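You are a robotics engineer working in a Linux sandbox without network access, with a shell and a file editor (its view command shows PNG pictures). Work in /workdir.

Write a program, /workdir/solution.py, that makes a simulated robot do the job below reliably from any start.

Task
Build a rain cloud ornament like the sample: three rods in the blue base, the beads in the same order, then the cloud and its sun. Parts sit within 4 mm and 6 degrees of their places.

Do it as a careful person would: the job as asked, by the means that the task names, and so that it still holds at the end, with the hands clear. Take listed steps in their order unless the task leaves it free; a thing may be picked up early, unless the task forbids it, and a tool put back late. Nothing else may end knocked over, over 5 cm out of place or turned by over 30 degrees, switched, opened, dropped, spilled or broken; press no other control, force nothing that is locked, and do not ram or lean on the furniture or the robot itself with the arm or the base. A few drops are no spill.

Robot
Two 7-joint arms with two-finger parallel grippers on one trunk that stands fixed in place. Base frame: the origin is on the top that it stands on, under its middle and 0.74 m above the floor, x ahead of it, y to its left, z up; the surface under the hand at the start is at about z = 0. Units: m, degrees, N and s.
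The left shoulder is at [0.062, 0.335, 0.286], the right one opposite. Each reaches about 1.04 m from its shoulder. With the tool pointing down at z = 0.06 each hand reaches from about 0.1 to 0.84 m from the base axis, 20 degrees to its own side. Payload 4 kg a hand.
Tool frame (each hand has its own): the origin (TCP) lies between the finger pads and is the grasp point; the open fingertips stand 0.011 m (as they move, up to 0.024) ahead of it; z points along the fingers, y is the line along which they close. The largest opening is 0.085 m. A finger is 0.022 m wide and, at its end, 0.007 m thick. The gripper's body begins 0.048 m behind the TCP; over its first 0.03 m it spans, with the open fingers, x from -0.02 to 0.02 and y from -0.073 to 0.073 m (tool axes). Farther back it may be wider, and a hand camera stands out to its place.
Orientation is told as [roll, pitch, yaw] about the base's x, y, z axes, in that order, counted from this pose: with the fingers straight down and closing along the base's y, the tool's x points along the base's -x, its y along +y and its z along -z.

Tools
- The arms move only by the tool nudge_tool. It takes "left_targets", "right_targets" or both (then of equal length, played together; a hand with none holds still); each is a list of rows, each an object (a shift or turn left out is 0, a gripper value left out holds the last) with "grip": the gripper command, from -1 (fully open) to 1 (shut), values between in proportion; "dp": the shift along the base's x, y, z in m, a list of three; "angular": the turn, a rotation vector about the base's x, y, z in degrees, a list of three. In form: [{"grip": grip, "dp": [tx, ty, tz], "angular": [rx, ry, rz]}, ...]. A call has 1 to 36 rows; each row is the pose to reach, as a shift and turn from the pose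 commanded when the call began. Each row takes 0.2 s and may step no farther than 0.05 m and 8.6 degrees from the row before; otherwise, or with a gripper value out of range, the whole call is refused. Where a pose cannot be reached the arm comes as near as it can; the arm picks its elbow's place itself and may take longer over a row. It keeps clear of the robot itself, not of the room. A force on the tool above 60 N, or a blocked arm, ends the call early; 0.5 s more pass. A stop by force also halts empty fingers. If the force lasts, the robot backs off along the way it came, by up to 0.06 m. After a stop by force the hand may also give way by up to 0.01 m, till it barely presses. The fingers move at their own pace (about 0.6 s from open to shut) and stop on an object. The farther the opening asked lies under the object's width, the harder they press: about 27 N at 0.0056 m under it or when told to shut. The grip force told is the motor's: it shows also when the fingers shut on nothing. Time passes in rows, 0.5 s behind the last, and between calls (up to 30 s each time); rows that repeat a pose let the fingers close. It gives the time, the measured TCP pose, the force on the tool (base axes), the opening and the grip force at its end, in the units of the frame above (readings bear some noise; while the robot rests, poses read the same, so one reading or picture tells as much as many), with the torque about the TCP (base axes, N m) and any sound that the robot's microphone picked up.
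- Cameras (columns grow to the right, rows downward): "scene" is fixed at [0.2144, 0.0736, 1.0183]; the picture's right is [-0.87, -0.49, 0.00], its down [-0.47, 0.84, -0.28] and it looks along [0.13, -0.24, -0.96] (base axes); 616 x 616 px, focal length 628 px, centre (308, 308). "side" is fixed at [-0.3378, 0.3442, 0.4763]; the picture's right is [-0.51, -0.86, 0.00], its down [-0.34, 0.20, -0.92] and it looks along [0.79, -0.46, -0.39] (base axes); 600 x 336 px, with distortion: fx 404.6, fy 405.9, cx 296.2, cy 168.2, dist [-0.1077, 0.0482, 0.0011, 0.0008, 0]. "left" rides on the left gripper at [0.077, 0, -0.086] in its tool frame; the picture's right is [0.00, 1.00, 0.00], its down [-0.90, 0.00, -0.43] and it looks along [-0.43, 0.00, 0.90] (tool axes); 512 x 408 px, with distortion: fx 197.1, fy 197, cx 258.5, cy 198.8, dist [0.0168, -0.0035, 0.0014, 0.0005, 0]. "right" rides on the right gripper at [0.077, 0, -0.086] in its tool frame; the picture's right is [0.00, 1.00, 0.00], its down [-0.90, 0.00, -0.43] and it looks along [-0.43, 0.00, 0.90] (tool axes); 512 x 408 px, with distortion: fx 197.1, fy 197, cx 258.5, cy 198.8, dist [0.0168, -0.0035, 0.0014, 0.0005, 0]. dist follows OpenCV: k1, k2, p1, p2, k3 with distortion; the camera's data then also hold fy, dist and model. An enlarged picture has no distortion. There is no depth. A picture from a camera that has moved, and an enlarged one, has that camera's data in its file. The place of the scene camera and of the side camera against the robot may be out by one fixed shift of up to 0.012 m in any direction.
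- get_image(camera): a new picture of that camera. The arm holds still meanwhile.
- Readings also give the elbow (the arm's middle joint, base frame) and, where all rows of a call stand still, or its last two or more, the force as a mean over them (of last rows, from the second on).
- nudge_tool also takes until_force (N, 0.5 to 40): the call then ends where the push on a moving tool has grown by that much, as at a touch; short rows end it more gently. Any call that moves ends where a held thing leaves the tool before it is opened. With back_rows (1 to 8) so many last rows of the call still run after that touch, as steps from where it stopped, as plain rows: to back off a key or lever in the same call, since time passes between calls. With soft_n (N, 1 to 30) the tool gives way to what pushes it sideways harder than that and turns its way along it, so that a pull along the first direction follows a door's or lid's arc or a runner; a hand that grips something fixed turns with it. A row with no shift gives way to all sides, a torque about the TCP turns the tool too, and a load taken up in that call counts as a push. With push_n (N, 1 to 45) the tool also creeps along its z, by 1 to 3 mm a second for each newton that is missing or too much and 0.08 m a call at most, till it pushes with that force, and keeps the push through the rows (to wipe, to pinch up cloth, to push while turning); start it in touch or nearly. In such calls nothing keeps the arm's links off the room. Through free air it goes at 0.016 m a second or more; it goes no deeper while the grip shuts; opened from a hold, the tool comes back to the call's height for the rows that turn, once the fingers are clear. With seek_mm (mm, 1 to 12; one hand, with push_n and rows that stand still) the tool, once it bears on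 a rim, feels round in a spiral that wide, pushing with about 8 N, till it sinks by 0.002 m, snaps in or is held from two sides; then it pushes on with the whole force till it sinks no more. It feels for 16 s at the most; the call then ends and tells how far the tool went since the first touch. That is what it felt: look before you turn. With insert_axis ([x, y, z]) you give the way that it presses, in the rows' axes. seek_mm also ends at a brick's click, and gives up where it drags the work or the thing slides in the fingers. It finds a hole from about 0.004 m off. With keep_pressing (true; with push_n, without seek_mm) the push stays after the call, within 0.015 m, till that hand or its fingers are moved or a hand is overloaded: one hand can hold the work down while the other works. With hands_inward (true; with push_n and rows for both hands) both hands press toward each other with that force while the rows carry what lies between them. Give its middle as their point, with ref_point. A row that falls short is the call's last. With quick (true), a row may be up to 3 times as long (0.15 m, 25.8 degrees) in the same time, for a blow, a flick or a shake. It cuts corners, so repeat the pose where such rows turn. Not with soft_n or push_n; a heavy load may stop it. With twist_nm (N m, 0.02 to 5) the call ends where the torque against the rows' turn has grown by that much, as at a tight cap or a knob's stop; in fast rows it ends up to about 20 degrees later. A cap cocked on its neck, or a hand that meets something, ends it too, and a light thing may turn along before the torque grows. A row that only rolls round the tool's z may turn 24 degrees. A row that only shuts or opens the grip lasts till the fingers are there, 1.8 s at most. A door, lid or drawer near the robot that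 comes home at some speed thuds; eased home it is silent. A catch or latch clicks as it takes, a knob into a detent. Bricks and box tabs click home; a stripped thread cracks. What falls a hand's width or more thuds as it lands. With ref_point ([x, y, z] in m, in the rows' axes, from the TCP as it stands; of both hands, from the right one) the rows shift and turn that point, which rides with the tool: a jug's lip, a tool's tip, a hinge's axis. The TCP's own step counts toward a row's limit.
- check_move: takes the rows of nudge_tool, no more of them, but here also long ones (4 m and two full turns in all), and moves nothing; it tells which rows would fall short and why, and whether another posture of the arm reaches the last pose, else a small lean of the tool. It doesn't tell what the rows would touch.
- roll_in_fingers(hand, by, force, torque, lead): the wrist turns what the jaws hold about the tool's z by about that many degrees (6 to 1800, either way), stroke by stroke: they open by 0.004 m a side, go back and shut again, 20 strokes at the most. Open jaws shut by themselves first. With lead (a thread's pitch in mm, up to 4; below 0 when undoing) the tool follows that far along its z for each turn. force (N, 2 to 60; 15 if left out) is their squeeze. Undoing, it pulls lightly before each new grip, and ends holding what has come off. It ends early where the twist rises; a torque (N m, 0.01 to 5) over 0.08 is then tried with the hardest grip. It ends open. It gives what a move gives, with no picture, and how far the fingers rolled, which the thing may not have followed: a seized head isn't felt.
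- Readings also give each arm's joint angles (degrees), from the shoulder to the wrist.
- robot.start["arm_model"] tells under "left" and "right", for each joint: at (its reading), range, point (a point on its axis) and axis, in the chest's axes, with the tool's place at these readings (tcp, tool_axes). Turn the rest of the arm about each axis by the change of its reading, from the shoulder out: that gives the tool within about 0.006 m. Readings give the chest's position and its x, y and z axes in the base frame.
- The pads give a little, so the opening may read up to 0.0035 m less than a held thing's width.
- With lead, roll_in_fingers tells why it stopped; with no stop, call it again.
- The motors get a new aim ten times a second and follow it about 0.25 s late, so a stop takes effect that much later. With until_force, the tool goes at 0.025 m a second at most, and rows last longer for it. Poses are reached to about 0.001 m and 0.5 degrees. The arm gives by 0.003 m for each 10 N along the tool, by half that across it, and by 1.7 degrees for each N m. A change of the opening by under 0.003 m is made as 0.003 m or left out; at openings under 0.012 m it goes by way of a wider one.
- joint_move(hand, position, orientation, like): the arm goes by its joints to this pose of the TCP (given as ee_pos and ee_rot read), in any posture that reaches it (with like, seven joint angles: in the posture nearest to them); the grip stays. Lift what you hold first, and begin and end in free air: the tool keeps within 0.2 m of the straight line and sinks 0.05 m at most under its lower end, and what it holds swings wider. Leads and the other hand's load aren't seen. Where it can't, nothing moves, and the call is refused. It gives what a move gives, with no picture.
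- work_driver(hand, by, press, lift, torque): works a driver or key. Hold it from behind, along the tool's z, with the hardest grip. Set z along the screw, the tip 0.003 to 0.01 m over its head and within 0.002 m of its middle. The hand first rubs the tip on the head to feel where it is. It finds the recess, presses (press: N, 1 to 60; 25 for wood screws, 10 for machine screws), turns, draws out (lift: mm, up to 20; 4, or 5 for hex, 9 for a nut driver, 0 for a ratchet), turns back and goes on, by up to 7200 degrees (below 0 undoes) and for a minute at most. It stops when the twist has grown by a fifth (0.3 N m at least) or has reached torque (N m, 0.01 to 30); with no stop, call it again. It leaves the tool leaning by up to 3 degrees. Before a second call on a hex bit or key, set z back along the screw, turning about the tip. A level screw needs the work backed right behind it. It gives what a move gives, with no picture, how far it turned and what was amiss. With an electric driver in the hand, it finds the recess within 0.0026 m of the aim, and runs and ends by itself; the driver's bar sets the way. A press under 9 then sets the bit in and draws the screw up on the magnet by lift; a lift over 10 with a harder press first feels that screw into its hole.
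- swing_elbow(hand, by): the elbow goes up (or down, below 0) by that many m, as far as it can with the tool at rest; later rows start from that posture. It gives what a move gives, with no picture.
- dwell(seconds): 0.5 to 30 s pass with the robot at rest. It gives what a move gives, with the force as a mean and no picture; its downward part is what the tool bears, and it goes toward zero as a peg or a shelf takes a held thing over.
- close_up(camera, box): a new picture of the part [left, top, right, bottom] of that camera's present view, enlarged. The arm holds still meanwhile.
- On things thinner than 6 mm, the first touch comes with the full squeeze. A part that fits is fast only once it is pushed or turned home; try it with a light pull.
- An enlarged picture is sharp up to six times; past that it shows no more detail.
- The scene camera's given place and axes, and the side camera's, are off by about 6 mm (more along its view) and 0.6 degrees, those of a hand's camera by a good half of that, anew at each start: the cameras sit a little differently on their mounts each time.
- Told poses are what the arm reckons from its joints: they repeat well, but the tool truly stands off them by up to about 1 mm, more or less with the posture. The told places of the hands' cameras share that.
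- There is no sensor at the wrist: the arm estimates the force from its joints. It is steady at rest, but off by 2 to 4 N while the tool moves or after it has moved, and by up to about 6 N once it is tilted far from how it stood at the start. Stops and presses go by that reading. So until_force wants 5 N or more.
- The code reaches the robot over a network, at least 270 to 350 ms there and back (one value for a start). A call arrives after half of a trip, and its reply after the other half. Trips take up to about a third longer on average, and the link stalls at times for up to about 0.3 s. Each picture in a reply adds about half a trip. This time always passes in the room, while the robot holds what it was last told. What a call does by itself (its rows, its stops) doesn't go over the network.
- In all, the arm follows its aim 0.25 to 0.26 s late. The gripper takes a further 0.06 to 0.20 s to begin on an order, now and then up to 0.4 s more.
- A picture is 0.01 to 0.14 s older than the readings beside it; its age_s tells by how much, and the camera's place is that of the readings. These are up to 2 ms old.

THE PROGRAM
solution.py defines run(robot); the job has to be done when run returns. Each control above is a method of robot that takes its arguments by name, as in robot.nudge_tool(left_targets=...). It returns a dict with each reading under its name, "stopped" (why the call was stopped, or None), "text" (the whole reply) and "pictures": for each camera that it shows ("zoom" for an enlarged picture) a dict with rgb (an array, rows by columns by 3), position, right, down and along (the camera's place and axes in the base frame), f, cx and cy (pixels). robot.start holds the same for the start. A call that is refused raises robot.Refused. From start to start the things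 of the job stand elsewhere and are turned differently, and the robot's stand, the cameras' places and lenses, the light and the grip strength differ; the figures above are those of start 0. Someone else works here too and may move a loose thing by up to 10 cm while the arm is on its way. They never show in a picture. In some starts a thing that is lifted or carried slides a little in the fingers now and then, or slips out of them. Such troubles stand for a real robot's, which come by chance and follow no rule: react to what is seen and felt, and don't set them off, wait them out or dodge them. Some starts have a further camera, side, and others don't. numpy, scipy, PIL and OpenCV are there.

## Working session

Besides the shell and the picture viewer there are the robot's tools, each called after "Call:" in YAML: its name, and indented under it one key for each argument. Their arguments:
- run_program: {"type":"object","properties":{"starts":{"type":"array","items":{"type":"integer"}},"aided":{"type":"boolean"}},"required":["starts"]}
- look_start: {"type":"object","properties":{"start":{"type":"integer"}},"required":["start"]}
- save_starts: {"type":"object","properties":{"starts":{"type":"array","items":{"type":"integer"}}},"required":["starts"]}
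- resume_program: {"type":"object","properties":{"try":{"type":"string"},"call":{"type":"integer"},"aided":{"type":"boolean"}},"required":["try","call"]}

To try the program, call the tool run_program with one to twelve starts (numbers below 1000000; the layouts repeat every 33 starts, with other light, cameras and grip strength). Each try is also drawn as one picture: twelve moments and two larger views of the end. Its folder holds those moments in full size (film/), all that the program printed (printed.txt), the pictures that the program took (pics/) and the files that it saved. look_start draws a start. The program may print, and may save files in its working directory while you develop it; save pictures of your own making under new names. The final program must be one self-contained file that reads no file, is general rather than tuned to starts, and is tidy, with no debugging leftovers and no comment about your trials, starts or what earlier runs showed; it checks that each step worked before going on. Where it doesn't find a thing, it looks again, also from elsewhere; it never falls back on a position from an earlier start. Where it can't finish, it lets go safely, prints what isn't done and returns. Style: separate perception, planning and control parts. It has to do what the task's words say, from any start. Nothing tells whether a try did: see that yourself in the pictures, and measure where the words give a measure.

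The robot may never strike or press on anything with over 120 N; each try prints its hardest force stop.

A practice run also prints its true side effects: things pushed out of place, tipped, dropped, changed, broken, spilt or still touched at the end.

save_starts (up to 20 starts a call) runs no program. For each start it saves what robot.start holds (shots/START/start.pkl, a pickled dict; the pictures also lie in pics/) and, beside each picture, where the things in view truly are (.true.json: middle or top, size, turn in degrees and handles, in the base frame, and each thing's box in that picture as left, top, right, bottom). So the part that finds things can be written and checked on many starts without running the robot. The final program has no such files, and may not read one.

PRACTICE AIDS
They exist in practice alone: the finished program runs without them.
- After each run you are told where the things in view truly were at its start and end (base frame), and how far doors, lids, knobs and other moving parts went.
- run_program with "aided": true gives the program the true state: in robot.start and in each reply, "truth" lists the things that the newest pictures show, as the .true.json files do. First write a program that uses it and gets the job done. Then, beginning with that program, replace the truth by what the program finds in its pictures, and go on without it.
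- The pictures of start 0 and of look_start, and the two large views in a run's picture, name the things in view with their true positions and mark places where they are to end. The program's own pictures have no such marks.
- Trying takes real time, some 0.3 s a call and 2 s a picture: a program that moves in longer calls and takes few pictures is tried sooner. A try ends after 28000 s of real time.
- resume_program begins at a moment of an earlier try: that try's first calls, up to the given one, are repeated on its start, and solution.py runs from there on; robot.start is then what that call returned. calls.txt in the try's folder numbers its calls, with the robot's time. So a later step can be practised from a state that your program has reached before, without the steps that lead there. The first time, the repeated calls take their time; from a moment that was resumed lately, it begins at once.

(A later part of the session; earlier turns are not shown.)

```bash
cd /workdir && cat src/20_planning.py
```

```text
# ======================================================================================
# Planning
# ======================================================================================


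class Arm:
    """Kinematics of one arm, in the posture with the elbow straight above its reach."""

    LOW = np.array([-170, -100, -175, 12, -150, 12, -163])
    HIGH = np.array([170, 120, 175, 142, 150, 112, 163])

    def __init__(self, model, chest):
        points = np.array(model["point"]) + chest
        self.side = -np.sign(model["axis"][0][2])
        self.shoulder = np.array([*points[0, :2], points[1, 2]])
        self.links = length(np.diff([*points[1::2], np.add(model["tcp"], chest)], axis=0))

    def chain(self, joints):
        """Elbows, wrists and tool poses for rows of joint angles."""
        q = np.atleast_2d(joints) * [-self.side, 1, self.side, 1, self.side, 1, self.side]
        upper = Rotation.from_euler("ZY", q[:, :2], degrees=True).as_matrix()
        fore = upper @ Rotation.from_euler("ZY", q[:, 2:4], degrees=True).as_matrix()
        tool = fore @ Rotation.from_euler("ZYZ", q[:, 4:] + [0, 0, 180], degrees=True).as_matrix()
        elbows = self.shoulder + self.links[0] * upper[:, :, 2]
        wrists = elbows + self.links[1] * fore[:, :, 2]
        poses = np.tile(np.eye(4), (len(q), 1, 1))
        poses[:, :3, :3] = tool
        poses[:, :3, 3] = wrists + self.links[2] * tool[:, :, 2]
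        return elbows, wrists, poses

    def joints(self, poses):
        """Rows of joint angles for tool poses; out of reach, the elbow comes out straight."""
        poses = np.reshape(poses, (-1, 4, 4))
        upper, fore, hand = self.links
        wrist = poses[:, :3, 3] - hand * poses[:, :3, 2] - self.shoulder
        pan = np.arctan2(wrist[:, 1], wrist[:, 0])
        cosine = (length(wrist) ** 2 - upper ** 2 - fore ** 2) / (2 * upper * fore)
        bend = np.arccos(np.clip(cosine, -1, 1))
        stoop = (np.arctan2(length(wrist[:, :2]), wrist[:, 2])
                 - np.arctan2(fore * np.sin(bend), upper + fore * np.cos(bend)))
        forearm = Rotation.from_euler("ZY", np.c_[pan, stoop + bend]).as_matrix()
        rest = forearm.transpose(0, 2, 1) @ poses[:, :3, :3] * [-1, -1, 1]
        return np.degrees(np.c_[-self.side * pan, stoop, 0 * pan, bend,
                                self.side * np.arctan2(rest[:, 1, 2], rest[:, 0, 2]),
                                np.arccos(np.clip(rest[:, 2, 2], -1, 1)),
                                self.side * np.arctan2(rest[:, 2, 1], -rest[:, 2, 0])])

    def slack(self, joints):
        """Degrees left to the nearest joint limit, for each row."""
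        return np.minimum(joints - self.LOW, self.HIGH - joints).min(axis=-1)


def fingertip_reach(opening):
    """How far the fingertips stand ahead of the TCP: they swing on a link as they close."""
    return np.sqrt(0.0575 ** 2 - (opening / 2 - 0.0057) ** 2) - 0.033


def hand_balls(opening):
    """The hand and wrist as balls (x, y, z, radius) in the tool frame."""
    half, tip = opening / 2 / MM, fingertip_reach(opening) / MM
    side = [(x, half + 3.5, tip - 3.7 - 6 * k, 3.7) for x in (-7.5, -2.5, 2.5, 7.5) for k in range(6)]
    side += [(x, half + y, tip - 0.5, 0.6) for x in (-10.5, 10.5) for y in (0.5, 6.5)]
    side += [(0, half + 7.5, tip - 13 - 7 * k, 7.5) for k in range(5)]
    for x in (-1, 1):
        side += list(np.linspace((5 * x, half + 25, tip - 51, 10), (5 * x, 53 + 0.3 * half, -74, 10), 6))
        side += list(np.linspace((12 * x, half + 6, tip - 64, 8), (12 * x, 14, -80, 8), 5))
        side += [(6 * x, half + 11, tip - 48, 10), (3 * x, 6, -60, 12), (3 * x, 18, -62, 12)]
    side += [(0, 24, -86, 21), (60, 24, -155, 26)]
    ring = np.radians(np.arange(15, 180, 30))
    side += [(26 * np.cos(a), 26 * np.sin(a), -112, 13) for a in ring]
    middle = [(-43, 0, -97, 21), (-43, 0, -112, 21), (81, 0, -100, 21), (55, 0, -118, 12), (0, 0, -140, 40)]
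    middle += [(0, 0, z, 46) for z in range(-175, -320, -28)]
    return np.vstack([side, np.multiply(side, [1, -1, 1, 1]), middle]) * MM


def finger_balls(opening):
    balls = hand_balls(opening)
    return balls[balls[:, 2] > -0.075]


def thing_balls(kind, pose):
    """A thing as balls, in the frame in which its pose is given."""
    balls = []
    for middle, half, rounding in SOLIDS[kind]:
        core = np.array(half) - min(half)
        spans = [np.linspace(-h, h, int(h / 4) + 1 + (h > 0)) for h in core]
        points = place(pose, (np.array(list(itertools.product(*spans))) + middle) * MM)
        balls.append(np.c_[points, np.full(len(points), (rounding + min(half)) * MM)])
    return np.vstack(balls)


def thing_solids(things):
    return [(thing.pose @ shift(*np.multiply(middle, MM)), np.multiply(half, MM), rounding * MM)
            for thing in things for middle, half, rounding in SOLIDS[thing.kind]]


def capsule(start, end, radius):
    way = np.subtract(end, start)
    pose = shift(*(start + way / 2)) @ turn(z=bearing(way)) @ turn(y=angle_between(way, UP))
    return pose, np.array([0, 0, length(way) / 2]), radius


def column_solids(arm):
    return [capsule(arm.shoulder * [1, 1, 0], arm.shoulder, 0.053), (shift(*arm.shoulder), np.zeros(3), 0.078)]


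def arm_solids(arm, joints):
    (elbow,), (wrist,), (tool,) = arm.chain(joints)
    return [capsule(arm.shoulder, elbow, 0.08), capsule(elbow, wrist, 0.075),
            capsule(wrist, place(tool, (0, 0, -0.12)), 0.07),
            (tool @ shift(0.022, 0, -0.08), np.array([0.06, 0.055, 0.085]), 0.04)]


MAST_SOLIDS = [capsule(np.array([-0.01, 0, 0.1]), np.array([-0.15, 0, 0.9]), 0.03),
               (shift(0, 0, 0.02), np.array([0.005, 0.005, 0.02]), 0.042),
               (shift(-0.025, 0, 0.09), np.array([0.09, 0.022, 0.008]), 0.01)]


NO_WALLS = [(1, 0, np.inf)]


class Room:
    """What an arm has to keep clear of: rounded boxes, and walls as (normal, distance)."""

    def __init__(self, solids, walls):
        self.frames = np.array([inverse(pose)[:3] for pose, _, _ in solids], np.float32)
        self.halves = np.array([half for _, half, _ in solids], np.float32)
        self.roundings = np.array([rounding for _, _, rounding in solids], np.float32)
        self.walls = np.array(walls, np.float32)

    def admit(self, points, radii, gap):
        """Moves the walls out where these balls are nearer to them than gap."""
        extent = (points[..., :2] @ self.walls[:, :2].T + radii[:, None]).max(axis=(0, 1))
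        self.walls[:, 2] = np.maximum(self.walls[:, 2], extent + gap)

    def gaps(self, points, radii):
        """For each set of balls (sets x balls x 3), the least distance to anything."""
        flat = points.reshape(-1, 3).T.astype(np.float32)
        nearest = (self.walls[:, 2:] - self.walls[:, :2] @ flat[:2]).min(axis=0)
        for frame, half, rounding in zip(self.frames, self.halves, self.roundings):
            beyond = np.maximum(np.abs(frame[:, :3] @ flat + frame[:, 3:]) - half[:, None], 0)
            nearest = np.minimum(nearest, np.sqrt(np.einsum("ij,ij->j", beyond, beyond)) - rounding)
        return (nearest.reshape(points.shape[:2]) - radii).min(axis=1)


class Space:
    """The poses and paths that are open to one arm, with its hand and load given as balls."""

    TRAVEL_GAP = 0.025

    def __init__(self, arm, balls, room):
        self.arm, self.balls, self.room = arm, balls, room

    def behind_fingers(self):
        """The same space for all of the arm but its fingers."""
        return Space(self.arm, self.balls[self.balls[:, 2] < -0.05], self.room)

    def body(self, joints):
        """The middles, for each row of joint angles, and the radii of the balls of hand and limbs."""
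        elbows, wrists, poses = self.arm.chain(joints)
        points = np.concatenate([self.balls[:, :3] @ poses[:, :3, :3].transpose(0, 2, 1) + poses[:, None, :3, 3],
                                 np.linspace((self.arm.shoulder + elbows) / 2, elbows, 5, axis=1),
                                 np.linspace(elbows, wrists, 8, axis=1)], axis=1)
        return points, np.r_[self.balls[:, 3], np.full(5, 0.08), np.linspace(0.08, 0.055, 8)]

    def gaps(self, joints):
        """The least distance of arm, hand and load to anything, for rows of joint angles."""
        points, radii = self.body(joints)
        table = (points[:, :, 2] - radii).min(axis=1)
        from_column = points[:, :len(self.balls)] - self.arm.shoulder
        from_column[:, :, 2] = np.maximum(from_column[:, :, 2], 0)
        column = (length(from_column) - self.balls[:, 3]).min(axis=1) - 0.07
        return np.minimum.reduce([self.room.gaps(points, radii), table, column])


class Route:
    """Finds joint waypoints between two postures; near either end it may be as tight as it is there."""

    def __init__(self, space, start, end):
        self.space, self.arm, self.start, self.end = space, space.arm, start, end
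        ends = np.array([start, end])
        space.room.admit(*space.body(ends), Space.TRAVEL_GAP + 0.002)
        self.end_points, self.end_gaps = self.arm.chain(ends)[2][:, :3, 3], space.gaps(ends)

    def _free(self, start, end):
        count = int((np.abs(end - start) * [1, 1, 1, 1, 0.5, 0.5, 0.2]).max() / 1.2) + 2
        joints = np.linspace(start, end, count)
        distances = length(self.arm.chain(joints)[2][:, None, :3, 3] - self.end_points)
        needed = np.minimum((self.end_gaps - 0.003 + 0.15 * distances).min(axis=1), Space.TRAVEL_GAP)
        return (self.space.gaps(joints) >= needed).all()

    def _lifted(self, joints, height):
        """These joints with the tool raised to a height, and drawn in as far as that needs."""
        pose = self.arm.chain(joints)[2][0]
        pose[2, 3] = max(pose[2, 3], height)
        inward = unit((self.arm.shoulder - pose[:3, 3]) * [1, 1, 0])
        options = self.arm.joints([shift(*(inward * way)) @ pose for way in (0, 0.05, -0.05, 0.1, -0.1, 0.2)])
        usable = (self.arm.slack(options) >= min(0, self.arm.slack(joints))) & (np.abs(options - joints).max(axis=1) < 120)
        return options[usable][0] if usable.any() else joints

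    def find(self):
        """The waypoints, or None."""
        start, end = self.start, self.end
        tucked = [np.r_[joints[0], -8, 0, 132, 0, 56, joints[6]] for joints in (start, end)]
        for between, height in itertools.product(([], tucked), (0.0, 0.12, 0.2, 0.26, 0.32, 0.38, 0.44)):
            way = [start, self._lifted(start, height), *between, self._lifted(end, height), end]
            if all(self._free(a, b) for a, b in zip(way, way[1:])):
                return self._shortened(way)
        way = self._explore(start, end)
        return way and self._shortened(way)

    def _explore(self, start, end):
        """Grows a tree of free moves from either end until the two can be joined."""
        random = np.random.default_rng(0)
        trees = [[[start]], [[end]]]
        for attempt in range(1200):
            tree, other = trees[attempt % 2], trees[1 - attempt % 2]
            branch = tree[random.integers(len(tree))]
            node = np.clip(branch[-1] + random.normal(0, [20, 12, 0, 12, 20, 20, 50]) * random.random(),
                           self.arm.LOW, self.arm.HIGH)
            node = self._lifted(node, random.uniform(0.0, 0.45))
            if not self._free(branch[-1], node):
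                continue
            tree.append(branch + [node])
            partner = min(other, key=lambda way: length((way[-1] - node)[:6]))
            if self._free(node, partner[-1]):
                way = tree[-1] + partner[::-1]
                return way[::-1] if attempt % 2 else way
        return None

    def _shortened(self, way):
        kept, at = [way[0]], 0
        while at < len(way) - 1:
            at = next(k for k in range(len(way) - 1, at, -1)
                      if k == at + 1 or self._free(way[at], way[k]))
            kept.append(way[at])
        return kept


@dataclass
class Hold:
    """A way to hold a thing: its pose in the tool frame, and its width between the pads."""
    pose: np.ndarray
    width: float
    cost: float
    grazing: bool  # the thing is so thin that the fingers have to feel for what it lies on


def pinch(frame, tilt, width, cost, inset, aside=0.0, grazing=False):
    """The hold from above a frame of the thing, across its y, with the camera tilted up by tilt."""
    tool = frame @ TOOL_DOWN @ turn(y=tilt) @ shift(-aside, 0, inset - fingertip_reach(width))
    return Hold(inverse(tool), width, cost, grazing)


def low_pinch(frame, tilt, width, cost, slant, depth, aside):
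    """A pinch whose lowest corner reaches depth below the frame while the tool slants so much."""
    aside *= -np.clip(slant / 25, -1, 1)
    inset = (depth - (11 * MM - abs(aside)) * abs(np.sin(np.radians(slant)))) / np.cos(np.radians(slant))
    return pinch(frame, tilt, width, cost, inset, aside, depth < 3 * MM)


def bead_holds(bead):
    belly, lean = shift(z=BEAD_BELLY), bead.lean
    if lean < 30:
        return [low_pinch(belly, tilt, 25 * MM, cost, tilt, 7.3 * MM, 2.5 * MM)
                for tilt, cost in ((12, 0), (0, 0), (-12, 0.7), (24, 1), (-24, 2), (34, 3))]
    return [low_pinch(belly, side * tilt, 25 * MM, abs(tilt - lean) / 30 + cost, side * (tilt - lean), depth, 3.5 * MM)
            for depth, cost in ((9.3 * MM, 0), (7 * MM, 3))
            for tilt in (106, 90, 78, 66, 56, 124, 143, 160, 180) if abs(tilt - lean) < 58
            for side in (1, -1)] + ball_holds(bead)


def ball_holds(bead):
    """Holds on a lying bead from any side, as on a ball; they serve to get it out of a corner."""
    found = []
    for yaw in range(0, 360, 15):
        frame = inverse(bead.pose) @ shift(*bead.middle) @ turn(z=yaw)
        across = place(inverse(frame), SHAPES["bead"].edges[:, 0])[:, 1]
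        frame = frame @ shift(y=(across.min() + across.max()) / 2)
        found += [low_pinch(frame, tilt, np.ptp(across), 4 + (np.ptp(across) / MM - 25) / 5 + abs(tilt) / 15,
                            tilt, 8.8 * MM, abs(tilt) / 10 * MM) for tilt in (0, 15, -15, 30, -30, 45)]
    return found


def cloud_holds(cloud):
    """A lying cloud is taken across its height, or across both its bumps, which lets it be stood up."""
    if cloud.lean < 45:
        return [pinch(shift(x * MM, 0, z * MM) @ turn(z=yaw), tilt, 15 * MM, abs(x) / 25 + abs(tilt - 12) / 20, 14 * MM)
                for x, z in ((-3, 36), (-30, 40), (25, 28), (52, 26), (-55, 26))
                for tilt in (12, 0, 24, -12, 40, -30) for yaw in (180, 0)]
    heights = [low_pinch(shift(x * MM, 0, height / 2) @ turn(x=face) @ turn(z=yaw), tilt, height,
                         abs(x) / 40 + abs(tilt) / 15, tilt, 5.6 * MM, 0)
               for x, height in ((-21, 58.5 * MM), (59, 36.5 * MM))
               for face in (90, -90) for yaw in (0, 180) for tilt in (0, 20, -20, 40, -40)]
    bumps = [low_pinch(shift(-14 * MM, 0, 49 * MM) @ turn(z=face), side * (90 - slant), 78 * MM,
                       2 + slant / 10 + (1 - side) / 2, slant, 5.6 * MM, 0)
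             for face in (90, -90) for side in (1, -1) for slant in (0, 12, 22)]
    return heights + bumps


def rod_holds(rod):
    """A lying rod is best taken with the camera on the side of its long end."""
    if rod.lean < 30:
        return [pinch(shift(z=112 * MM), tilt, 6 * MM, abs(tilt) / 12, 16 * MM) for tilt in (0, 10, -10, 20, -20, 35, -35)]
    return [low_pinch(shift(z=z * MM), side * (90 - slant), 6 * MM, (112 - z) / 20 + abs(slant - 30) / 20 + 2 * (side + 1),
                      -side * slant, 2.2 * MM, 7 * MM)
            for side in (-1, 1) for z in (112, 92, 72) for slant in (30, 45, 15, 0)]


def sun_holds(sun):
    """A lying sun is taken by its rays, or, to get it out of a corner, by its stem."""
    disc = shift(z=39 * MM)
    tilts = (0, 10, 20, 35) if sun.lean < 30 else (45, 60, 75, 90)
    faces = [pinch(disc, side * tilt, 6 * MM, tilt / 12, 9 * MM) for tilt in tilts for side in (1, -1)]
    spans = [(disc @ turn(y=skew), 38 * MM, abs(skew) / 30, (0, 15, 30, -20)) for skew in (15, -15, 45, -45)]
    spans += [(shift(z=9 * MM), 14 * MM, 3, (0, -15, -30))]
    edges = [low_pinch(frame @ turn(z=90), side * (90 - slant), width, cost + abs(slant) / 20 + (1 - side) / 2,
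                       -side * slant, 2.2 * MM, 7 * MM)
             for frame, width, cost, slants in spans for slant in slants for side in (1, -1)]
    return faces if sun.lean < 30 else edges + faces


def holds(thing):
    """The ways in which a thing, as it stands or lies, may be taken; the surest first."""
    ways = {"bead": bead_holds, "cloud": cloud_holds, "rod": rod_holds, "sun": sun_holds}[thing.kind](thing)
    return sorted(ways, key=lambda hold: hold.cost)


def likenesses(kind, step=15):
    """The turns that leave a thing looking the same; for a round thing, so many degrees apart."""
    return np.array([turn(z=yaw) for yaw in range(0, 360, {"sun": 180, "cloud": 360}.get(kind, step))])


def effort(joints, other):
    """A small cost for the way between postures."""
    return np.abs(joints - other).max(axis=-1) / 150


def descent_costs(space, tools, rise, posture):
    """For each tool pose, how awkward it is to come straight down to it; infinite if impossible."""
    heights = np.r_[0, np.linspace(6 * MM, max(rise, 6 * MM), int(rise / 0.02) + 2)]
    poses = np.array([shift(z=height) for height in heights]) @ tools[:, None]
    joints = space.arm.joints(poses).reshape(len(tools), len(heights), 7)
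    slack = space.arm.slack(joints).min(axis=1)
    costs = np.full(len(tools), np.inf)
    usable = np.flatnonzero((slack > 0) & (np.ptp(joints, axis=1).max(axis=1) < 60))
    if len(usable):
        usable = usable[space.gaps(joints[usable, 0]) > 0.2 * MM]
    if len(usable):
        gaps = space.gaps(joints[usable, 1:].reshape(-1, 7)).reshape(len(usable), -1).min(axis=1)
        roomy = space.behind_fingers().gaps(joints[usable][:, [0, -1]].reshape(-1, 7)).reshape(-1, 2).min(axis=1)
        awkward = (6 * np.exp(-gaps / (2.5 * MM)) + 4 * np.exp(-roomy / (12 * MM)) + 3 * np.exp(-slack[usable] / 6)
                   + np.abs(joints[usable, 0, 6]) / 400 + effort(joints[usable, -1], posture))
        costs[usable] = np.where((gaps > 0.8 * MM) & (roomy > 3 * MM), awkward, np.inf)
    return costs


@dataclass
class Goal:
    """Poses at which a thing may be let go, all at one cost, and the height of the way in from above."""
    poses: np.ndarray
    cost: float
    rise: float


@dataclass
class Transfer:
    cost: float
    thing: Thing
    hold: Hold
    opening: float
    pick: np.ndarray


WIDE_OPEN = 85 * MM
RELEASE_GAP = 8 * MM
PICK_RISE = 0.065


def plan_put(arm, room, grasp, width, goals, posture):
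    """The cost of the best way to bring a held thing to one of its goals, and its pose there."""
    space = Space(arm, hand_balls(width + RELEASE_GAP), room)
    best = np.inf, None
    for goal in goals:
        if goal.cost < best[0] - 0.7:
            costs = goal.cost + descent_costs(space, goal.poses @ inverse(grasp), goal.rise, posture)
            best = min(best, (costs.min(), goal.poses[costs.argmin()]), key=lambda option: option[0])
    return best


def plan_transfer(arm, room, thing, goals, posture, step=15, worst_hold=np.inf):
    """The best way for an arm to take a thing so that it can bring it to a goal, or None."""
    best, turns = None, likenesses(thing.kind, step)
    if thing.kind == "rod":
        turns = np.r_[turns, shift(z=ROD_LENGTH) @ turn(x=180) @ turns]
    for hold in holds(thing):
        if hold.cost > worst_hold or best and hold.cost > best.cost - 1:
            break
        tools = thing.pose @ turns @ inverse(hold.pose)
        cant, picks = np.abs(tools[:, 2, 1]), []
        for spare, penalty in ((16 * MM, 0), (9 * MM, 0.7), (4 * MM, 2.5)):
            opening = min(hold.width + spare, WIDE_OPEN)
            costs = penalty + descent_costs(Space(arm, hand_balls(opening), room), tools, PICK_RISE, posture)
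            costs += np.where(cant < 0.6, 6 * cant, np.inf)
            picks.append((costs.min(), opening, tools[costs.argmin()]))
        pick_cost, opening, pick = min(picks, key=lambda option: option[0])
        if np.isfinite(pick_cost):
            cost = hold.cost + pick_cost + plan_put(arm, room, hold.pose, hold.width, goals, arm.joints(pick)[0])[0]
            if cost < (best.cost if best else np.inf):
                best = Transfer(cost, thing, hold, opening, pick)
    return best


@dataclass(eq=False)
class Seat:
    """A part's place in the ornament: its pose in the base's frame, and how far it slides in."""
    kind: str
    colour: str
    pose: np.ndarray
    entry: float

    HOVER = 14 * MM

    def goals(self, base):
        """A bead may be let go on its rod above its place where the hand can't follow it down."""
        lifts = np.array([0, 4, 12, 20, 30, 40, 48] if self.kind == "bead" else [0]) * MM
        return [Goal(raised(base @ self.pose, lift) @ likenesses(self.kind), lift / 0.03, self.entry + self.HOVER - lift)
                for lift in lifts if lift == 0 or lift < self.entry - 0.03]

    def mouth(self):
        """Points, in the base's frame, all around what the part goes into or onto."""
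        rods = HOLES if self.kind == "cloud" else HOLES[np.abs(HOLES[:, 0] - self.pose[0, 3]) < MM]
        tips = [(x, 0, ROD_TOP - below * MM) for x in rods[:, 0] for below in (-2, 15)]
        middles = tips if self.kind in ("bead", "cloud") else [place(self.pose, (0, 0, self.entry))]
        ring = np.c_[circle(0, 0, (10 if self.kind == "sun" else 6) * MM, 6), np.zeros(6)]
        return np.vstack([middle + ring for middle in middles])

    def __str__(self):
        return f"{self.colour} {self.kind}".strip()


def plan_seats(order):
    """All seats in the order of work, given the beads' colours rod by rod from the bottom up."""
    rods = (1, 0, 2)
    seats = [Seat("rod", "", shift(*HOLES[rod]) @ shift(z=-HOLE_DEPTH), HOLE_DEPTH) for rod in rods]
    seats += [Seat("bead", order[rod][level], bead_seat(rod, level), ROD_TOP - bead_seat(rod, level)[2, 3])
              for rod in rods for level in range(3)]
    return seats + [Seat("cloud", "", CLOUD_SEAT, POCKET_DEPTH), Seat("sun", "", CLOUD_SEAT @ SUN_IN_CLOUD, SLOT_DEPTH)]


def free_spots(room, arms, count):
    """Poses on the table with the most room around them, well within reach of both arms."""
    cells = PLAN[::4, ::4]
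    gaps = room.gaps(cells.reshape(-1, 1, 3) + 0.01 * UP, 0.0).reshape(cells.shape[:2])
    reaches = np.array([length((cells - arm.shoulder)[..., :2]) for arm in arms])
    scores = np.minimum(gaps, 0.09) - 0.15 * np.abs(reaches - 0.45).max(axis=0)
    ahead = cells[..., 0] > arms[0].shoulder[0] + 0.08
    return [shift(*cells[cell]) for cell in peaks(np.where(ahead & (gaps > 0.04), scores, -1), -0.5, 4)[:count]]


def free_rests(kind, room, arms):
    """Poses in which a part could rest on free spots of the table, facing every way."""
    poses = [spot @ turn(z=yaw) @ rest for spot in free_spots(room, arms, 3) for rest in RESTS[kind]
             for yaw in range(0, 1 if rest is RESTS["bead"][0] else 360, 40)]
    balls = np.array([thing_balls(kind, pose) for pose in poses])
    return [pose for pose, own in zip(poses, balls) if room.gaps(own[None, :, :3], own[:, 3])[0] > 0.015]


def resting_goals(kind, pose, cost):
    return [Goal(raised(pose, lift * MM) @ likenesses(kind), cost + lift, PICK_RISE) for lift in (0.5, 2)]


def plan_look(space, posture, point, distance, azimuths, slant):
    """The cost and the joint angles of the best place from which the hand's camera sees a point.

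    The camera stands off the vertical by about slant, toward about one of the azimuths.
    """
    options = list(itertools.product(azimuths, (0, -20, 20, -40, 40), (0, -12, 12), (1, 1.3, 1.7), range(0, 360, 45)))
    poses = np.array([shift(*point) @ turn(z=azimuth + swerve) @ turn(y=slant + nod) @ TOOL_DOWN @ turn(z=roll)
                      @ shift(-MOUNT[0, 3], 0, -MOUNT[2, 3] - distance * farther)
                      for azimuth, swerve, nod, farther, roll in options])
    joints = space.arm.joints(poses)
    costs = (np.abs(np.array(options)[:, 1:4]) @ [1 / 20, 1 / 12, 3]
             + effort(joints, posture) + np.exp(-space.arm.slack(joints) / 6))
    costs[space.arm.slack(joints) <= 0] = np.inf
    for index in np.argsort(costs)[:np.isfinite(costs).sum()]:
        eye = place(poses[index], MOUNT[:3, 3])
        sight = np.linspace(point + unit(eye - point) * 0.06, eye, 24)[None]
        if space.room.gaps(sight, 0.0)[0] > 0.012 and space.gaps(joints[index])[0] > 0.03:
            return costs[index], joints[index]
    return np.inf, None


def high_posture(arm, inward, stoop=-5, bend=80, nod=0, roll=0):
    """Joint angles with the hand hanging high over the table, panned toward the other arm by inward."""
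    return np.array([arm.side * np.sign(arm.shoulder[1]) * inward, stoop, 0, bend, 0, 180 - stoop - bend - nod, roll], float)
```

```bash
cd /workdir && cat src/30_control.py
```

```text
# ======================================================================================
# Control
# ======================================================================================


class Hand:
    """One arm with its gripper and camera: sends the orders and keeps the newest readings."""

    def __init__(self, robot, name):
        self.robot, self.name = robot, name
        self.arm = Arm(robot.start["arm_model"][name], np.array(robot.start["chest position"]))
        self.camera = Camera(MOUNT, np.zeros(3))
        self.lens = robot.get_image(camera=name)["pictures"][name]
        self.load = None  # the thing that is held, with its pose in the tool frame
        self._read(robot.start)
        self.aim = self.pose

    def _read(self, reply):
        self.pose = shift(*reply[f"{self.name}_ee_pos"])
        self.pose[:3, :3] = (Rotation.from_euler("xyz", reply[f"{self.name}_ee_rot"], degrees=True).as_matrix()
                             @ TOOL_DOWN[:3, :3])
        self.joints = np.array(reply[f"{self.name}_joint angles"])
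        self.opening = reply[f"{self.name}_grip_width"]
        self.stopped = reply["stopped"]

    def follow(self, poses, opening=None, **options):
        """Plays poses as rows; tells whether they all ran without a stop."""
        for first in range(0, len(poses), 36):
            batch = poses[first:first + 36]
            rows = [{"dp": (pose[:3, 3] - self.aim[:3, 3]).tolist(), "angular": turn_between(self.aim, pose).tolist()}
                    for pose in batch]
            if opening is not None:
                rows[0]["grip"] = float(np.clip(1 - 2 * opening / WIDE_OPEN, -1, 1))
            self._read(self.robot.nudge_tool(**{f"{self.name}_targets": rows}, **options))
            if self.stopped or length(self.pose[:3, 3] - batch[-1][:3, 3]) > 6 * MM:
                self.aim = self.pose
                return False
            self.aim = batch[-1]
        return True

    def move(self, pose, step=0.025, **options):
        return self.follow(straight_line(self.aim, pose, step), **options)

    def feel(self, pose, step, force=7):
        """Moves slowly and stops at a touch; tells whether it got there without one."""
        return self.move(pose, step, until_force=force)

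    def grip(self, opening):
        self.follow([self.aim], opening)

    def holding(self):
        """Whether the fingers are still kept apart by their load."""
        return self.opening > {"bead": 17, "cloud": 11}.get(self.load.kind, 3) * MM

    def posture(self):
        """The joint angles for the present pose with the elbow set upright."""
        joints = self.arm.joints(self.aim)[0]
        joints[6] += 360 * round((self.joints[4] + self.joints[6] - joints[4] - joints[6]) / 360)
        return joints

    def set_posture(self, joints):
        pose = self.arm.chain(joints)[2][0]
        angles = Rotation.from_matrix((pose @ TOOL_DOWN)[:3, :3]).as_euler("xyz", degrees=True)
        try:
            self._read(self.robot.joint_move(hand=self.name, position=pose[:3, 3].tolist(),
                                             orientation=angles.tolist(), like=joints.tolist()))
        except self.robot.Refused:
            count = int(np.abs(joints - self.posture()).max() / 5) + 2
            poses = [self.aim, *self.arm.chain(np.linspace(self.posture(), joints, count)[1:])[2]]
            return self.follow([row for pair in zip(poses, poses[1:]) for row in straight_line(*pair)])
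        self.aim = self.pose if self.stopped else pose
        return not self.stopped

    def travel(self, start, end):
        """Goes from one posture to another, in legs over which the tool stays near the straight line."""
        for legs in itertools.count(int(np.abs(end - start).max() / 160) + 1):
            points = self.arm.chain(np.linspace(start, end, 2 * legs + 1))[2][:, :3, 3]
            bulges = points[1::2] - (points[:-1:2] + points[2::2]) / 2
            if length(bulges).max() < 0.12 and bulges[:, 2].min() > -0.03:
                return all(self.set_posture(joints) for joints in np.linspace(start, end, legs + 1)[1:])

    def view(self, box):
        """A view of a part of the camera's picture. Later moves count from the pose that it tells."""
        picture = self.robot.close_up(camera=self.name, box=[int(edge) for edge in box])["pictures"]["zoom"]
        view = View(picture, self.camera, self.opening, self.pose[:3, 3])
        note(hand=self.name, tcp=self.pose[:3, 3], opening=self.opening, mount=self.camera.mount, cast=self.camera.cast)  # DEV
        self.aim = view.tool
        return view

    def view_of(self, points, margin):
        """A view enlarged to just hold some points and a margin around them."""
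        local = place(inverse(self.pose @ self.camera.mount), np.reshape(points, (-1, 3)))
        scales = self.lens["f"] / np.maximum(local[:, 2:], 0.03)
        size = np.array(self.lens["rgb"].shape[1::-1])
        pixels = np.clip(local[:, :2] * scales + (self.lens["cx"], self.lens["cy"]), 0, size)
        low, high = (pixels - margin * scales).min(axis=0), (pixels + margin * scales).max(axis=0)
        half = np.clip(((high - low) / size).max(), 1 / 6, 1) * size / 2
        middle = np.clip((low + high) / 2, half, size - half)
        return self.view([*(middle - half), *(middle + half)])

    def view_of_load(self):
        return self.view_of(outline_points(self.load.kind, self.pose @ self.load.pose), 0.012)

    def would_see(self, poses, points):
        """For each tool pose, the share of the points that the camera would see past fingers and load."""
        balls = np.r_[finger_balls(self.opening), thing_balls(self.load.kind, self.load.pose)]
        field = 0.46 * np.array(self.lens["rgb"].shape[1::-1]) / self.lens["f"]
        shares = []
        for pose in poses:
            local = place(inverse(pose @ self.camera.mount), points)
            framed = (np.abs(local[:, :2]) < field * local[:, 2:]).all(axis=1)
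            shares.append((framed & in_the_open(self.camera.mount[:3, 3], place(inverse(pose), points), balls)).mean())
        return np.array(shares)

    def panorama(self):
        """Two overlapping views of all that the camera sees beyond the fingers."""
        height, width = self.lens["rgb"].shape[:2]
        return [self.view([left * width, 0, (left + 0.53) * width, 0.53 * height]) for left in (0, 0.47)]


class Arms:
    """Moves either hand through the scene, the other arm making way."""

    def __init__(self, hands, scene):
        self.hands, self.scene = hands, scene

    def other(self, hand):
        return self.hands[1 - self.hands.index(hand)]

    def room(self, hand, without=(), leeway=0.0, other_postures=()):
        other = self.other(hand).arm
        limbs = [solid for joints in other_postures for solid in arm_solids(other, joints)]
        return self.scene.room(without, column_solids(other) + limbs, leeway)

    def space(self, hand, **options):
        balls = hand_balls(hand.opening)
        if hand.load:
            balls = np.vstack([balls, thing_balls(hand.load.kind, hand.load.pose)])
        return Space(hand.arm, balls, self.room(hand, **options))

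    def draw_in(self, hand):
        """Brings a hand from where it starts up and toward its own shoulder, which no wall can bar."""
        outward = (hand.aim[:3, 3] - hand.arm.shoulder) * (1, 1, 0)
        above = raised(hand.aim, 0.04)
        high = shift(*(unit(outward) * min(0, 0.36 - length(outward)))) @ raised(hand.aim, 0.44 - hand.aim[2, 3])
        hand.follow(straight_line(hand.aim, above) + straight_line(above, high), WIDE_OPEN)
        hand.set_posture(np.clip(hand.posture(), Arm.LOW, Arm.HIGH))
        hand.travel(hand.posture(), np.r_[hand.posture()[0], high_posture(hand.arm, 0)[1:]])

    def make_way(self, idle, postures, outward=False):
        """Parks the idle arm clear of postures of the other, unless it is clear already; or else turned outward."""
        beside = Room([solid for joints in postures for solid in arm_solids(self.other(idle).arm, joints)], NO_WALLS)
        space = self.space(idle)
        if beside.gaps(*space.body(idle.joints))[0] > 0.09 and not outward:
            return
        parks = np.array([high_posture(idle.arm, inward, *form) for inward in range(-105, 1 if outward else 120, 15)
                          for form in ((-5, 80), (-8, 118), (-8, 50, 28))])
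        parks = np.r_[[idle.joints], parks[space.gaps(parks) > 0.015]]
        points, radii = space.body(parks)
        clearances = np.minimum([beside.gaps(points[:, :count], radii[:count]) for count in (len(space.balls), None)], 0.25)
        costs = 0.1 * effort(parks, idle.joints) - clearances.mean(axis=0)
        costs[0] += 1 if outward else -0.02
        for index in itertools.takewhile(bool, np.argsort(costs)[:4]):
            way = self._route(idle, parks[index])
            if way:
                self._travel(idle, way)
                return

    def _route(self, hand, joints):
        way = Route(self.space(hand, other_postures=[self.other(hand).joints]), hand.posture(), joints).find()
        if not way: note('NO WAY', hand.name, hand.posture(), joints)  # DEV
        return way

    def _travel(self, hand, way):
        """Goes along waypoints. From something unseen that stops it, the hand backs off and keeps away."""
        for start, end in zip(way, way[1:]):
            if not hand.travel(start, end):
                if hand.stopped and (not hand.load or hand.holding()):
                    here, ahead = hand.arm.chain([hand.posture(), 0.95 * hand.posture() + 0.05 * end])[2][:, :3, 3]
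                    spot = here + 0.1 * unit(ahead - here)
                    self.scene.fixed.append(capsule(spot, spot + 0.15 * UP, 0.01))
                    hand.travel(hand.posture(), start)
                return False
        return True

    def go(self, hand, joints):
        for outward in (False, True):
            self.make_way(self.other(hand), np.linspace(hand.posture(), joints, 6)[1:], outward)
            way = self._route(hand, joints) if np.abs(hand.joints - joints).max() > 1 else [joints]
            if way:
                break
        if not way or not self._travel(hand, way):
            raise Setback(f"the {hand.name} arm did not get through")

    def go_to(self, hand, pose):
        """Goes to a tool pose: in a straight line if it is close by."""
        if length(pose[:3, 3] - hand.aim[:3, 3]) > 0.02 or length(turn_between(hand.aim, pose)) > 8:
            self.go(hand, hand.arm.joints(pose)[0])
        elif not hand.move(pose):
            raise Setback(f"the {hand.name} hand was stopped")

    def withdraw(self, hand, height=0.2):
        """Lifts a hand straight up, as far toward a height as it is free to go."""
        space = self.space(hand, leeway=1, other_postures=[self.other(hand).joints])
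        poses = straight_line(hand.aim, raised(hand.aim, max(height - hand.aim[2, 3], 0.0)), 0.02)
        joints = hand.arm.joints(poses)
        gaps = space.gaps(joints)
        free = (hand.arm.slack(joints) > -3) & (gaps >= min(gaps[0], 0.01) - MM)
        hand.follow(poses[:np.append(free, False).argmin()])
```

```bash
cd /workdir && sed -n 1,330p src/40_job.py
```

```text
# ======================================================================================
# The job
# ======================================================================================


class Lookout:
    """Takes the hands' cameras to where they can tell what the scene doesn't know yet."""

    # Azimuths to choose from, and slants, of the looks at a place where something went wrong.
    CLOSE_BY = [((0, 90, 180, 270), 5), ((45, 225), 35), ((135, 315), 35)]
    # High postures (inward pan, stoop, bend, nod, roll): a first round, then views from elsewhere.
    ROUND = [(45, -5, 85, 5), (90, -5, 85, 5), (-10, -5, 85, 12)]
    ELSEWHERE = [(20, 15, 70, 5), (60, 15, 70, 5), (-50, -5, 85, 10), (90, -5, 85, 0, 70), (90, -5, 85, 0, -70),
                 (0, 10, 75, 0, 90), (0, 10, 75, 0, -90), (45, 25, 65, 0, 90), (45, 25, 65, 0, -90)]

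    def __init__(self, arms):
        self.arms, self.hands, self.scene = arms, arms.hands, arms.scene
        self.surveyed = False
        self.letdowns = []  # points at which a close look did not show what was expected
        self.bead_colours = Counter()  # as the sample has them

    def missing(self):
        """The kinds of which fewer things are known than there must be."""
        known = self.scene.things + [hand.load for hand in self.hands if hand.load]
        short = Counter(Scene.COUNTS) - Counter(thing.kind for thing in known)
        short["bead"] += len(self.bead_colours - Counter(thing.colour for thing in known))
        return list(+short)

    def onto(self, view, subject=None):
        """A view in which all known things but its subject may be in the way."""
        loads = [Thing(hand.load.kind, hand.aim @ hand.load.pose) for hand in self.hands if hand.load]
        return view.past([thing for thing in self.scene.things if thing is not subject] + loads)

    def first_survey(self):
        for hand in self.hands:
            seated = self._calibrate(hand)
            self.arms.draw_in(hand)
            if not (self._calibrate(hand) or seated):
                raise Setback(f"the {hand.name} camera doesn't see its fingers")
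        for hand in self.hands:
            views = hand.panorama()
            hand.camera.cast = colour_cast(views, self.scene.table_points())
            self.scan(hand, views)
        for hand in self.hands:
            for form in self.ROUND[1:]:
                self._scan_from(hand, form)
        self.surveyed = True

    @staticmethod
    def _calibrate(hand):
        return hand.opening > WIDE_OPEN - MM and calibrate(hand.view_of(outline_points("fingers", hand.pose), 8 * MM))

    def search(self, needed, around=None):
        """Looks from one place after another until nothing is missing, or at least nothing needed."""
        for azimuths, slant in self.CLOSE_BY:
            if around is not None and self.missing():
                with contextlib.suppress(Setback):
                    hand = self.look_at(around, 0.36, azimuths, slant)
                    self.scan(hand, hand.panorama())
        for forms, sought in ((self.ROUND, Scene.COUNTS), (self.ELSEWHERE, needed)):
            for hand, form in itertools.product(sorted(self.hands, key=lambda h: h.pose[2, 3]), forms):
                if any(kind in sought for kind in self.missing()):
                    self._scan_from(hand, form)

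    def _scan_from(self, hand, form):
        joints = high_posture(hand.arm, *form)
        if self.arms.space(hand).gaps(joints)[0] > 0.015:
            with contextlib.suppress(Setback):
                self.arms.go(hand, joints)
                self.scan(hand, hand.panorama())

    def scan(self, hand, views):
        """Adds the missing things that these views suggest and that an enlarged view confirms."""
        self.scene.map_table(views)
        self.recheck([thing for thing in self.scene.all("bead", *Scene.PATCHES) if thing.seat is None], views)
        for kind in self.missing():
            if kind in Scene.PATCHES:
                self._scan_large(hand, views, kind)
        if self.scene.one("holder") and {"rod", "sun"} & set(self.missing()):
            self._scan_holder(hand, views)
        if "bead" in self.missing():
            self._scan_beads(hand, views)
        for kind in self.missing() if self.surveyed else ():
            if kind in ("rod", "cloud", "sun"):
                self._scan_fallen(hand, views, kind)
        note('scan', hand.name, 'missing', self.missing(), len(self.scene.all('bead')), things=[(t.kind, t.pose, t.colour, t.seat) for t in self.scene.things], open=self.scene.open_points)  # DEV

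    def _scan_large(self, hand, views, kind):
        for rough in self.scene.large_spots(kind, views)[:2]:
            view = hand.view_of(outline_points(kind, rough.pose), 0.015)
            match = locate(SHAPES[kind], [rough.pose, rough.pose @ turn(z=180)], [view], RESTING, 6 * MM, 1.5 * MM)
            note('  large', kind, round(rough.quality, 2), round(match.quality, 2), view.frames(outline_points(kind, match.pose)).mean().round(2), fit=(kind, match.pose))  # DEV
            if match.quality > 0.6 and view.frames(outline_points(kind, match.pose)).mean() > 0.6:
                self.scene.add(Thing(kind, match.pose))
                return

    def _scan_holder(self, hand, views):
        holder = self.scene.one("holder")
        if not any(view.frames(holder.middle) for view in views):
            return
        places = [("rod", holder.pose @ rod) for rod in RODS_IN_HOLDER] + [("sun", holder.pose @ SUN_IN_HOLDER)]
        view = hand.view_of(np.vstack([outline_points(HEADS[kind], pose) for kind, pose in places]), 0.015)
        for kind, pose in places:
            refuted = sum(length(point - pose[:3, 3]) < 0.01 for point in self.letdowns) > 1
            if kind in self.missing() and not refuted and not self.scene.near(pose[:3, 3], [kind], 0.015):
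                match = locate(SHAPES[HEADS[kind]], [pose], [view], Freedom((4, 4, 1), (1, 1, 2)), 6 * MM, 0.7 * MM)
                note('  in holder', kind, round(match.quality, 2), match.count, fit=(HEADS[kind], match.pose))  # DEV
                if match.quality > 0.4:
                    self.scene.add(Thing(kind, pose))

    def _scan_beads(self, hand, views):
        enlarged = []
        for spot in self.scene.round_spots(views)[:14]:
            if not any(self.scene.in_sight(spot, view) for view in views):
                continue
            view = next((view for view in enlarged if view.frames(spot, 45)), None)
            if view is None:
                view = hand.view_of(spot, 0.06)
                enlarged = enlarged[-2:] + [view]
            match = locate_bead(spot, self.scene.floor(spot), [view], 6 * MM, MM)
            bead = Thing("bead", match.pose, bead_colour(match.pose, [view]))
            note('  bead', bead.colour, round(match.quality, 2), bead.middle * 1000, round(bead.lean), fit=('bead', match.pose))  # DEV
            if match.quality > 0.58 and self.scene.in_sight(bead.middle, view):
                self.scene.add(bead)

    def _scan_fallen(self, hand, views, kind):
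        matches = [locate(SHAPES[kind], [rough.pose], [hand.view_of(outline_points(kind, rough.pose), 0.03)],
                          FALLEN, 4 * MM, MM) for rough in self.scene.fallen_spots(kind, views)[:3]]
        for rough in best_first(matches)[:1]:
            points, close = outline_points(kind, rough.pose), []
            face = rough.pose[:3, 1] * np.sign(rough.pose[:3, 1] @ (hand.pose[:3, 3] - points[0]))
            aspect = ([bearing(face)], 40) if kind == "sun" and face[2] < 0.5 else self.CLOSE_BY[0]
            hand = self.look_at(points.mean(axis=0), 0.22, *aspect)
            aside, here = 0.02 * unit(np.cross(rough.pose[:3, 2 if kind == "rod" else 0], UP)), hand.aim
            for side in (1, -1):
                hand.move(shift(*(side * aside)) @ here)
                view = self.onto(hand.view_of(points, 0.03))
                close.append((view.by_tint() if kind == "rod" else view).without_edges(self.scene.things))
            match = pin_down(kind, rough.pose, close)
            note('  fallen', kind, round(rough.quality, 2), round(match.quality, 2), match.count, Thing(kind, match.pose).middle * 1000, round(Thing(kind, match.pose).lean, 1), fit=(kind, match.pose), rough=rough.pose, known=[(t.kind, t.pose) for t in self.scene.things])  # DEV
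            if match.quality > (0.5 if kind == "sun" else 0.6):
                self.scene.add(Thing(kind, match.pose))

    def look_at(self, point, distance, azimuths, slant):
        """Brings an empty hand's camera to face a point; gives that hand."""
        options = [(*plan_look(self.arms.space(hand), hand.posture(), point, distance, azimuths, slant), hand)
                   for hand in self.hands if not hand.load]
        for _, joints, hand in sorted(options, key=lambda option: option[0]):
            if joints is not None:
                with contextlib.suppress(Setback):
                    self.arms.go(hand, joints)
                    return hand
        raise Setback("there is no place to look from")

    def side_views(self, pose, points, distance, sides=(-90, 90)):
        """Yields views of points from either long side of a pose, from one slant after another."""
        for slant, side in itertools.product((50, 35, 62), sides):
            with contextlib.suppress(Setback):
                hand = self.look_at(points.mean(axis=0), distance, [bearing(pose[:3, 0]) + side], slant)
                yield hand.view_of(points, 0.015)

    @staticmethod
    def near_side_first(pose):
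        return (-90, 90) if pose[:3, 1] @ pose[:3, 3] > 0 else (90, -90)

    def read_sample(self):
        """The sample's bead colours, rod by rod from the bottom up, and the side of its lettering."""
        sample = self.scene.one("sample")
        for view in self.side_views(sample.pose, outline_points("sample", sample.pose), 0.3, self.near_side_first(sample.pose)):
            match = locate(SHAPES["sample"], [sample.pose, sample.pose @ turn(z=180)], [view], RESTING, 8 * MM, MM)
            base = match.pose @ BASE_IN_SAMPLE
            order = [[bead_colour(base @ bead_seat(rod, level), [view]) for level in range(3)] for rod in range(3)]
            front = lettered_side(base, [view])
            at_hand = [bead.colour for bead in self.scene.all("bead")]
            plausible = all(sum(order, []).count(colour) >= min(at_hand.count(colour), 3) for colour in at_hand)
            note('sample', round(match.quality, 2), order, front, plausible, fit=('sample', match.pose))  # DEV
            if match.quality > 0.5 and front and plausible:
                sample.pose, self.bead_colours = match.pose, Counter(sum(order, []))
                return order, front
        raise Setback("the sample could not be read")

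    def orient_base(self, front):
        """Turns the base's frame so that its lettering is on the same side as the sample's."""
        base = self.scene.one("base")
        for view in self.side_views(base.pose, outline_points("base", base.pose), 0.27, self.near_side_first(base.pose)):
            self.measure(base, view)
            side = lettered_side(base.pose, [view])
            note('base side', side, bearing(base.pose[:3, 0]))  # DEV
            if side:
                self.scene.update(base, base.pose @ turn(z=0 if side == front else 180))
                return
        raise Setback("the base's lettering could not be seen")

    def measure(self, thing, view):
        """Corrects a thing's pose from a close view; forgets the thing if it is no longer there."""
        view = self.onto(view, thing)
        if thing.kind == "bead":
            match = locate_bead(thing.middle, self.scene.floor(thing.middle), [view], 9 * MM, MM)
        elif thing.kind in HEADS:
            shape = SHAPES[HEADS[thing.kind] if thing.lean < 30 else thing.kind]
            view = view.by_tint() if shape is SHAPES["rod"] else view
            match = locate(shape, [thing.pose], [view], Freedom((9, 9, 0.5), (0.3, 0.3, 3)), 8 * MM, 0.5 * MM)
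        else:
            flips = (0, 180) if thing.kind == "cloud" else (0,)
            guesses = [thing.pose @ turn(z=flip + yaw) for flip in flips for yaw in (0, -1.5, 1.5)]
            match = locate(SHAPES[thing.kind], guesses, [view], RESTING, 8 * MM, MM)
        note('measure', thing, round(match.quality, 2), match.count, (match.pose - thing.pose)[:3, 3] * 1000, 'z', round(match.pose[2, 3] * 1000, 1), 'lean', round(Thing('bead', match.pose).lean), fit=(thing.kind, match.pose))  # DEV
        if match.quality < 0.5:
            self.scene.forget(thing)
            self.letdowns.append(thing.pose[:3, 3])
            raise Setback(f"the {thing} is not where it was")
        self.scene.update(thing, match.pose)
        if thing.kind == "bead":
            thing.colour = bead_colour(match.pose, [view])

    def recheck(self, things, views):
        """Forgets those things that the views show to be gone; gives the poses of those seen well."""
        seen = {}
        for thing in things:
            match = locate(SHAPES[thing.kind], [thing.pose], [self.onto(view, thing) for view in views],
                           Freedom((5, 5, 0.5), (0.1, 0.1, 2)), 6 * MM, 1.5 * MM)
            if match.count > 45: note('  near', thing, round(match.quality, 2), match.count, (match.pose - thing.pose)[:3, 3] * 1000, fit=(thing.kind, match.pose))  # DEV
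            if match.count > 45 and match.quality > 0.55:
                seen[thing] = match.pose
            elif match.count > 45 and match.quality < 0.3:
                self.scene.forget(thing)
        return seen

    def check_around(self, hand, centre):
        """Makes sure that the things near one are where they were, and corrects their poses."""
        near = [thing for thing in self.scene.near(centre.middle, ("bead", *Scene.PATCHES), 0.08) if thing is not centre]
        if near:
            view = hand.view_of(np.vstack([outline_points(thing.kind, thing.pose) for thing in near]), 0.01)
            for thing, pose in self.recheck(near, [view]).items():
                self.scene.update(thing, pose)
        for thing in near:
            if thing not in self.scene.things:
                raise Setback(f"the {thing} is not where it was")

    def measure_load(self, hand):
        """Corrects the pose of a held thing; tells whether it was made out."""
        views, here = [], hand.aim
        if hand.load.kind == "rod":  # it shows so little that it has to be seen against two backgrounds
            hand.move(raised(here, 0.025))
            views.append(hand.view_of_load())
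            hand.move(here)
        views.append(hand.view_of_load())
        for sag in (0,) if hand.load.kind == "bead" else (0, 18 * MM):
            match = locate_held(hand.load, views, sag)
            note('held', hand.load, round(match.quality, 2), match.count, (match.pose - hand.load.pose)[:3, 3] * 1000, turn_between(hand.load.pose, match.pose), 'w', hand.opening, fit=(hand.load.kind, views[-1].tool @ match.pose), prior=hand.load.pose)  # DEV
            if match.quality > (0.35 if hand.load.kind == "rod" else 0.45):
                hand.load.pose = match.pose
                return True
        return False

    def measure_mouth(self, hand, seat):
        """The displacement of what a part goes into or onto from where the base alone would have it."""
        base = self.scene.one("base")
        if seat.kind == "rod" or hand.would_see([hand.aim], outline_points("base", base.pose))[0] > 0.2:
            self.measure(base, hand.view_of(outline_points("base", base.pose), 0.012))
        if seat.kind == "rod":
            return np.eye(4)
        if seat.kind == "sun":
            cloud = base.pose @ CLOUD_SEAT
            view = self.onto(hand.view_of(place(cloud, SLOT), 0.035), self.scene.one("cloud"))
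            match = locate(SHAPES["cloud"], [cloud], [view], Freedom((4, 4, 0.4), (0.5, 0.3, 2)), 4 * MM, 0.4 * MM)
            note('mouth cloud', round(match.quality, 2), match.count, (inverse(cloud) @ match.pose)[:3, 3] * 1000, turn_between(cloud, match.pose), fit=('cloud', match.pose))  # DEV
            if match.quality < 0.35:
                raise Setback("the cloud's slot is not to be seen")
            return match.pose @ inverse(cloud)
        rods = [rod.pose for rod in self.scene.fitted()
                if rod.kind == "rod" and (seat.kind == "cloud" or abs(rod.seat[0, 3] - seat.pose[0, 3]) < MM)]
        tips = np.array([place(rod, (0, 0, ROD_LENGTH)) for rod in rods])
        view = hand.view_of(tips, 0.015)
        matches = [locate(SHAPES["rod tip"], [rod], [view], Freedom((3, 3, 0.1), (0.5, 0.5, 0.1)), 3 * MM, 0.3 * MM)
                   for rod in rods]
        offsets = [place(match.pose, (0, 0, ROD_LENGTH)) - tip for match, tip in zip(matches, tips) if match.quality > 0.35]
        for match in matches: note('mouth rod', round(match.quality, 2), match.count, np.array(offsets).ravel() * 1000, fit=('rod tip', match.pose))  # DEV
        return shift(*(np.min(offsets, axis=0) + np.max(offsets, axis=0)) / 2) if offsets else np.eye(4)

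    def shows_seated(self, seat, view):
        """Whether a view shows a part of the right kind and colour in a seat."""
        pose = self.scene.one("base").pose @ seat.pose
        shape = SHAPES[HEADS.get(seat.kind, seat.kind)]
        view = self.onto(view, next((part for part in self.scene.things if part.seat is seat.pose), None))
        match = locate(shape, [pose], [view], Freedom((2, 2, 2), (2, 2, 2)), 4 * MM, 0.6 * MM)
        middle = shape.edges[:, 0].mean(axis=0)
        note('seated?', seat, round(match.quality, 2), match.count, (place(match.pose, middle) - place(pose, middle)) * 1000, turn_between(pose, match.pose), fit=(seat.kind, match.pose))  # DEV
        return (match.quality > 0.42 and length(place(match.pose, middle) - place(pose, middle)) < 4 * MM
                and length(turn_between(pose, match.pose)) < 6
                and (seat.kind != "bead" or bead_colour(match.pose, [view]) == seat.colour))

    def inspect(self, seats):
        """Those of some seats that are seen to be filled, from at most two side views."""
        base, filled = self.scene.one("base"), []
        points = np.vstack([outline_points("base", base.pose)] + [outline_points(s.kind, base.pose @ s.pose) for s in seats])
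        for view in itertools.islice(self.side_views(base.pose, points, 0.27, self.near_side_first(base.pose)), 2):
            self.measure(base, view)
            filled += [seat for seat in seats if seat not in filled and self.shows_seated(seat, view)]
            if len(filled) == len(seats):
                break
        return filled


class Builder:
    """Puts the ornament together, part by part."""

    ATTEMPTS = 10
    SAG = 18 * MM  # room that is left under a part until it is seen not to have slid down
    PROBES = np.vstack([(0, 0), (0, 0), circle(0, 0, 1.5, 5), circle(0, 0, 3.2, 7)]) * MM  # offsets tried at a mouth

    def __init__(self, robot):
        self.hands = [Hand(robot, name) for name in ("left", "right")]
        around = [circle(*hand.arm.shoulder[:2], 0.14, 16) for hand in self.hands]
        around += [circle(*hand.pose[:2, 3], 0.05, 16) for hand in self.hands]
        self.scene = Scene(list(MAST_SOLIDS), np.vstack(around))
        self.arms = Arms(self.hands, self.scene)
        self.lookout = Lookout(self.arms)
        self.front = self.oriented_base = self.origin = None

    def build(self):
        """Does the job; gives a list of what is not done."""
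        try:
            self.lookout.first_survey()
            self.lookout.search(Scene.COUNTS)
            if not self.scene.one("sample"):
                raise Setback("the sample was not found")
            order, self.front = self.lookout.read_sample()
```

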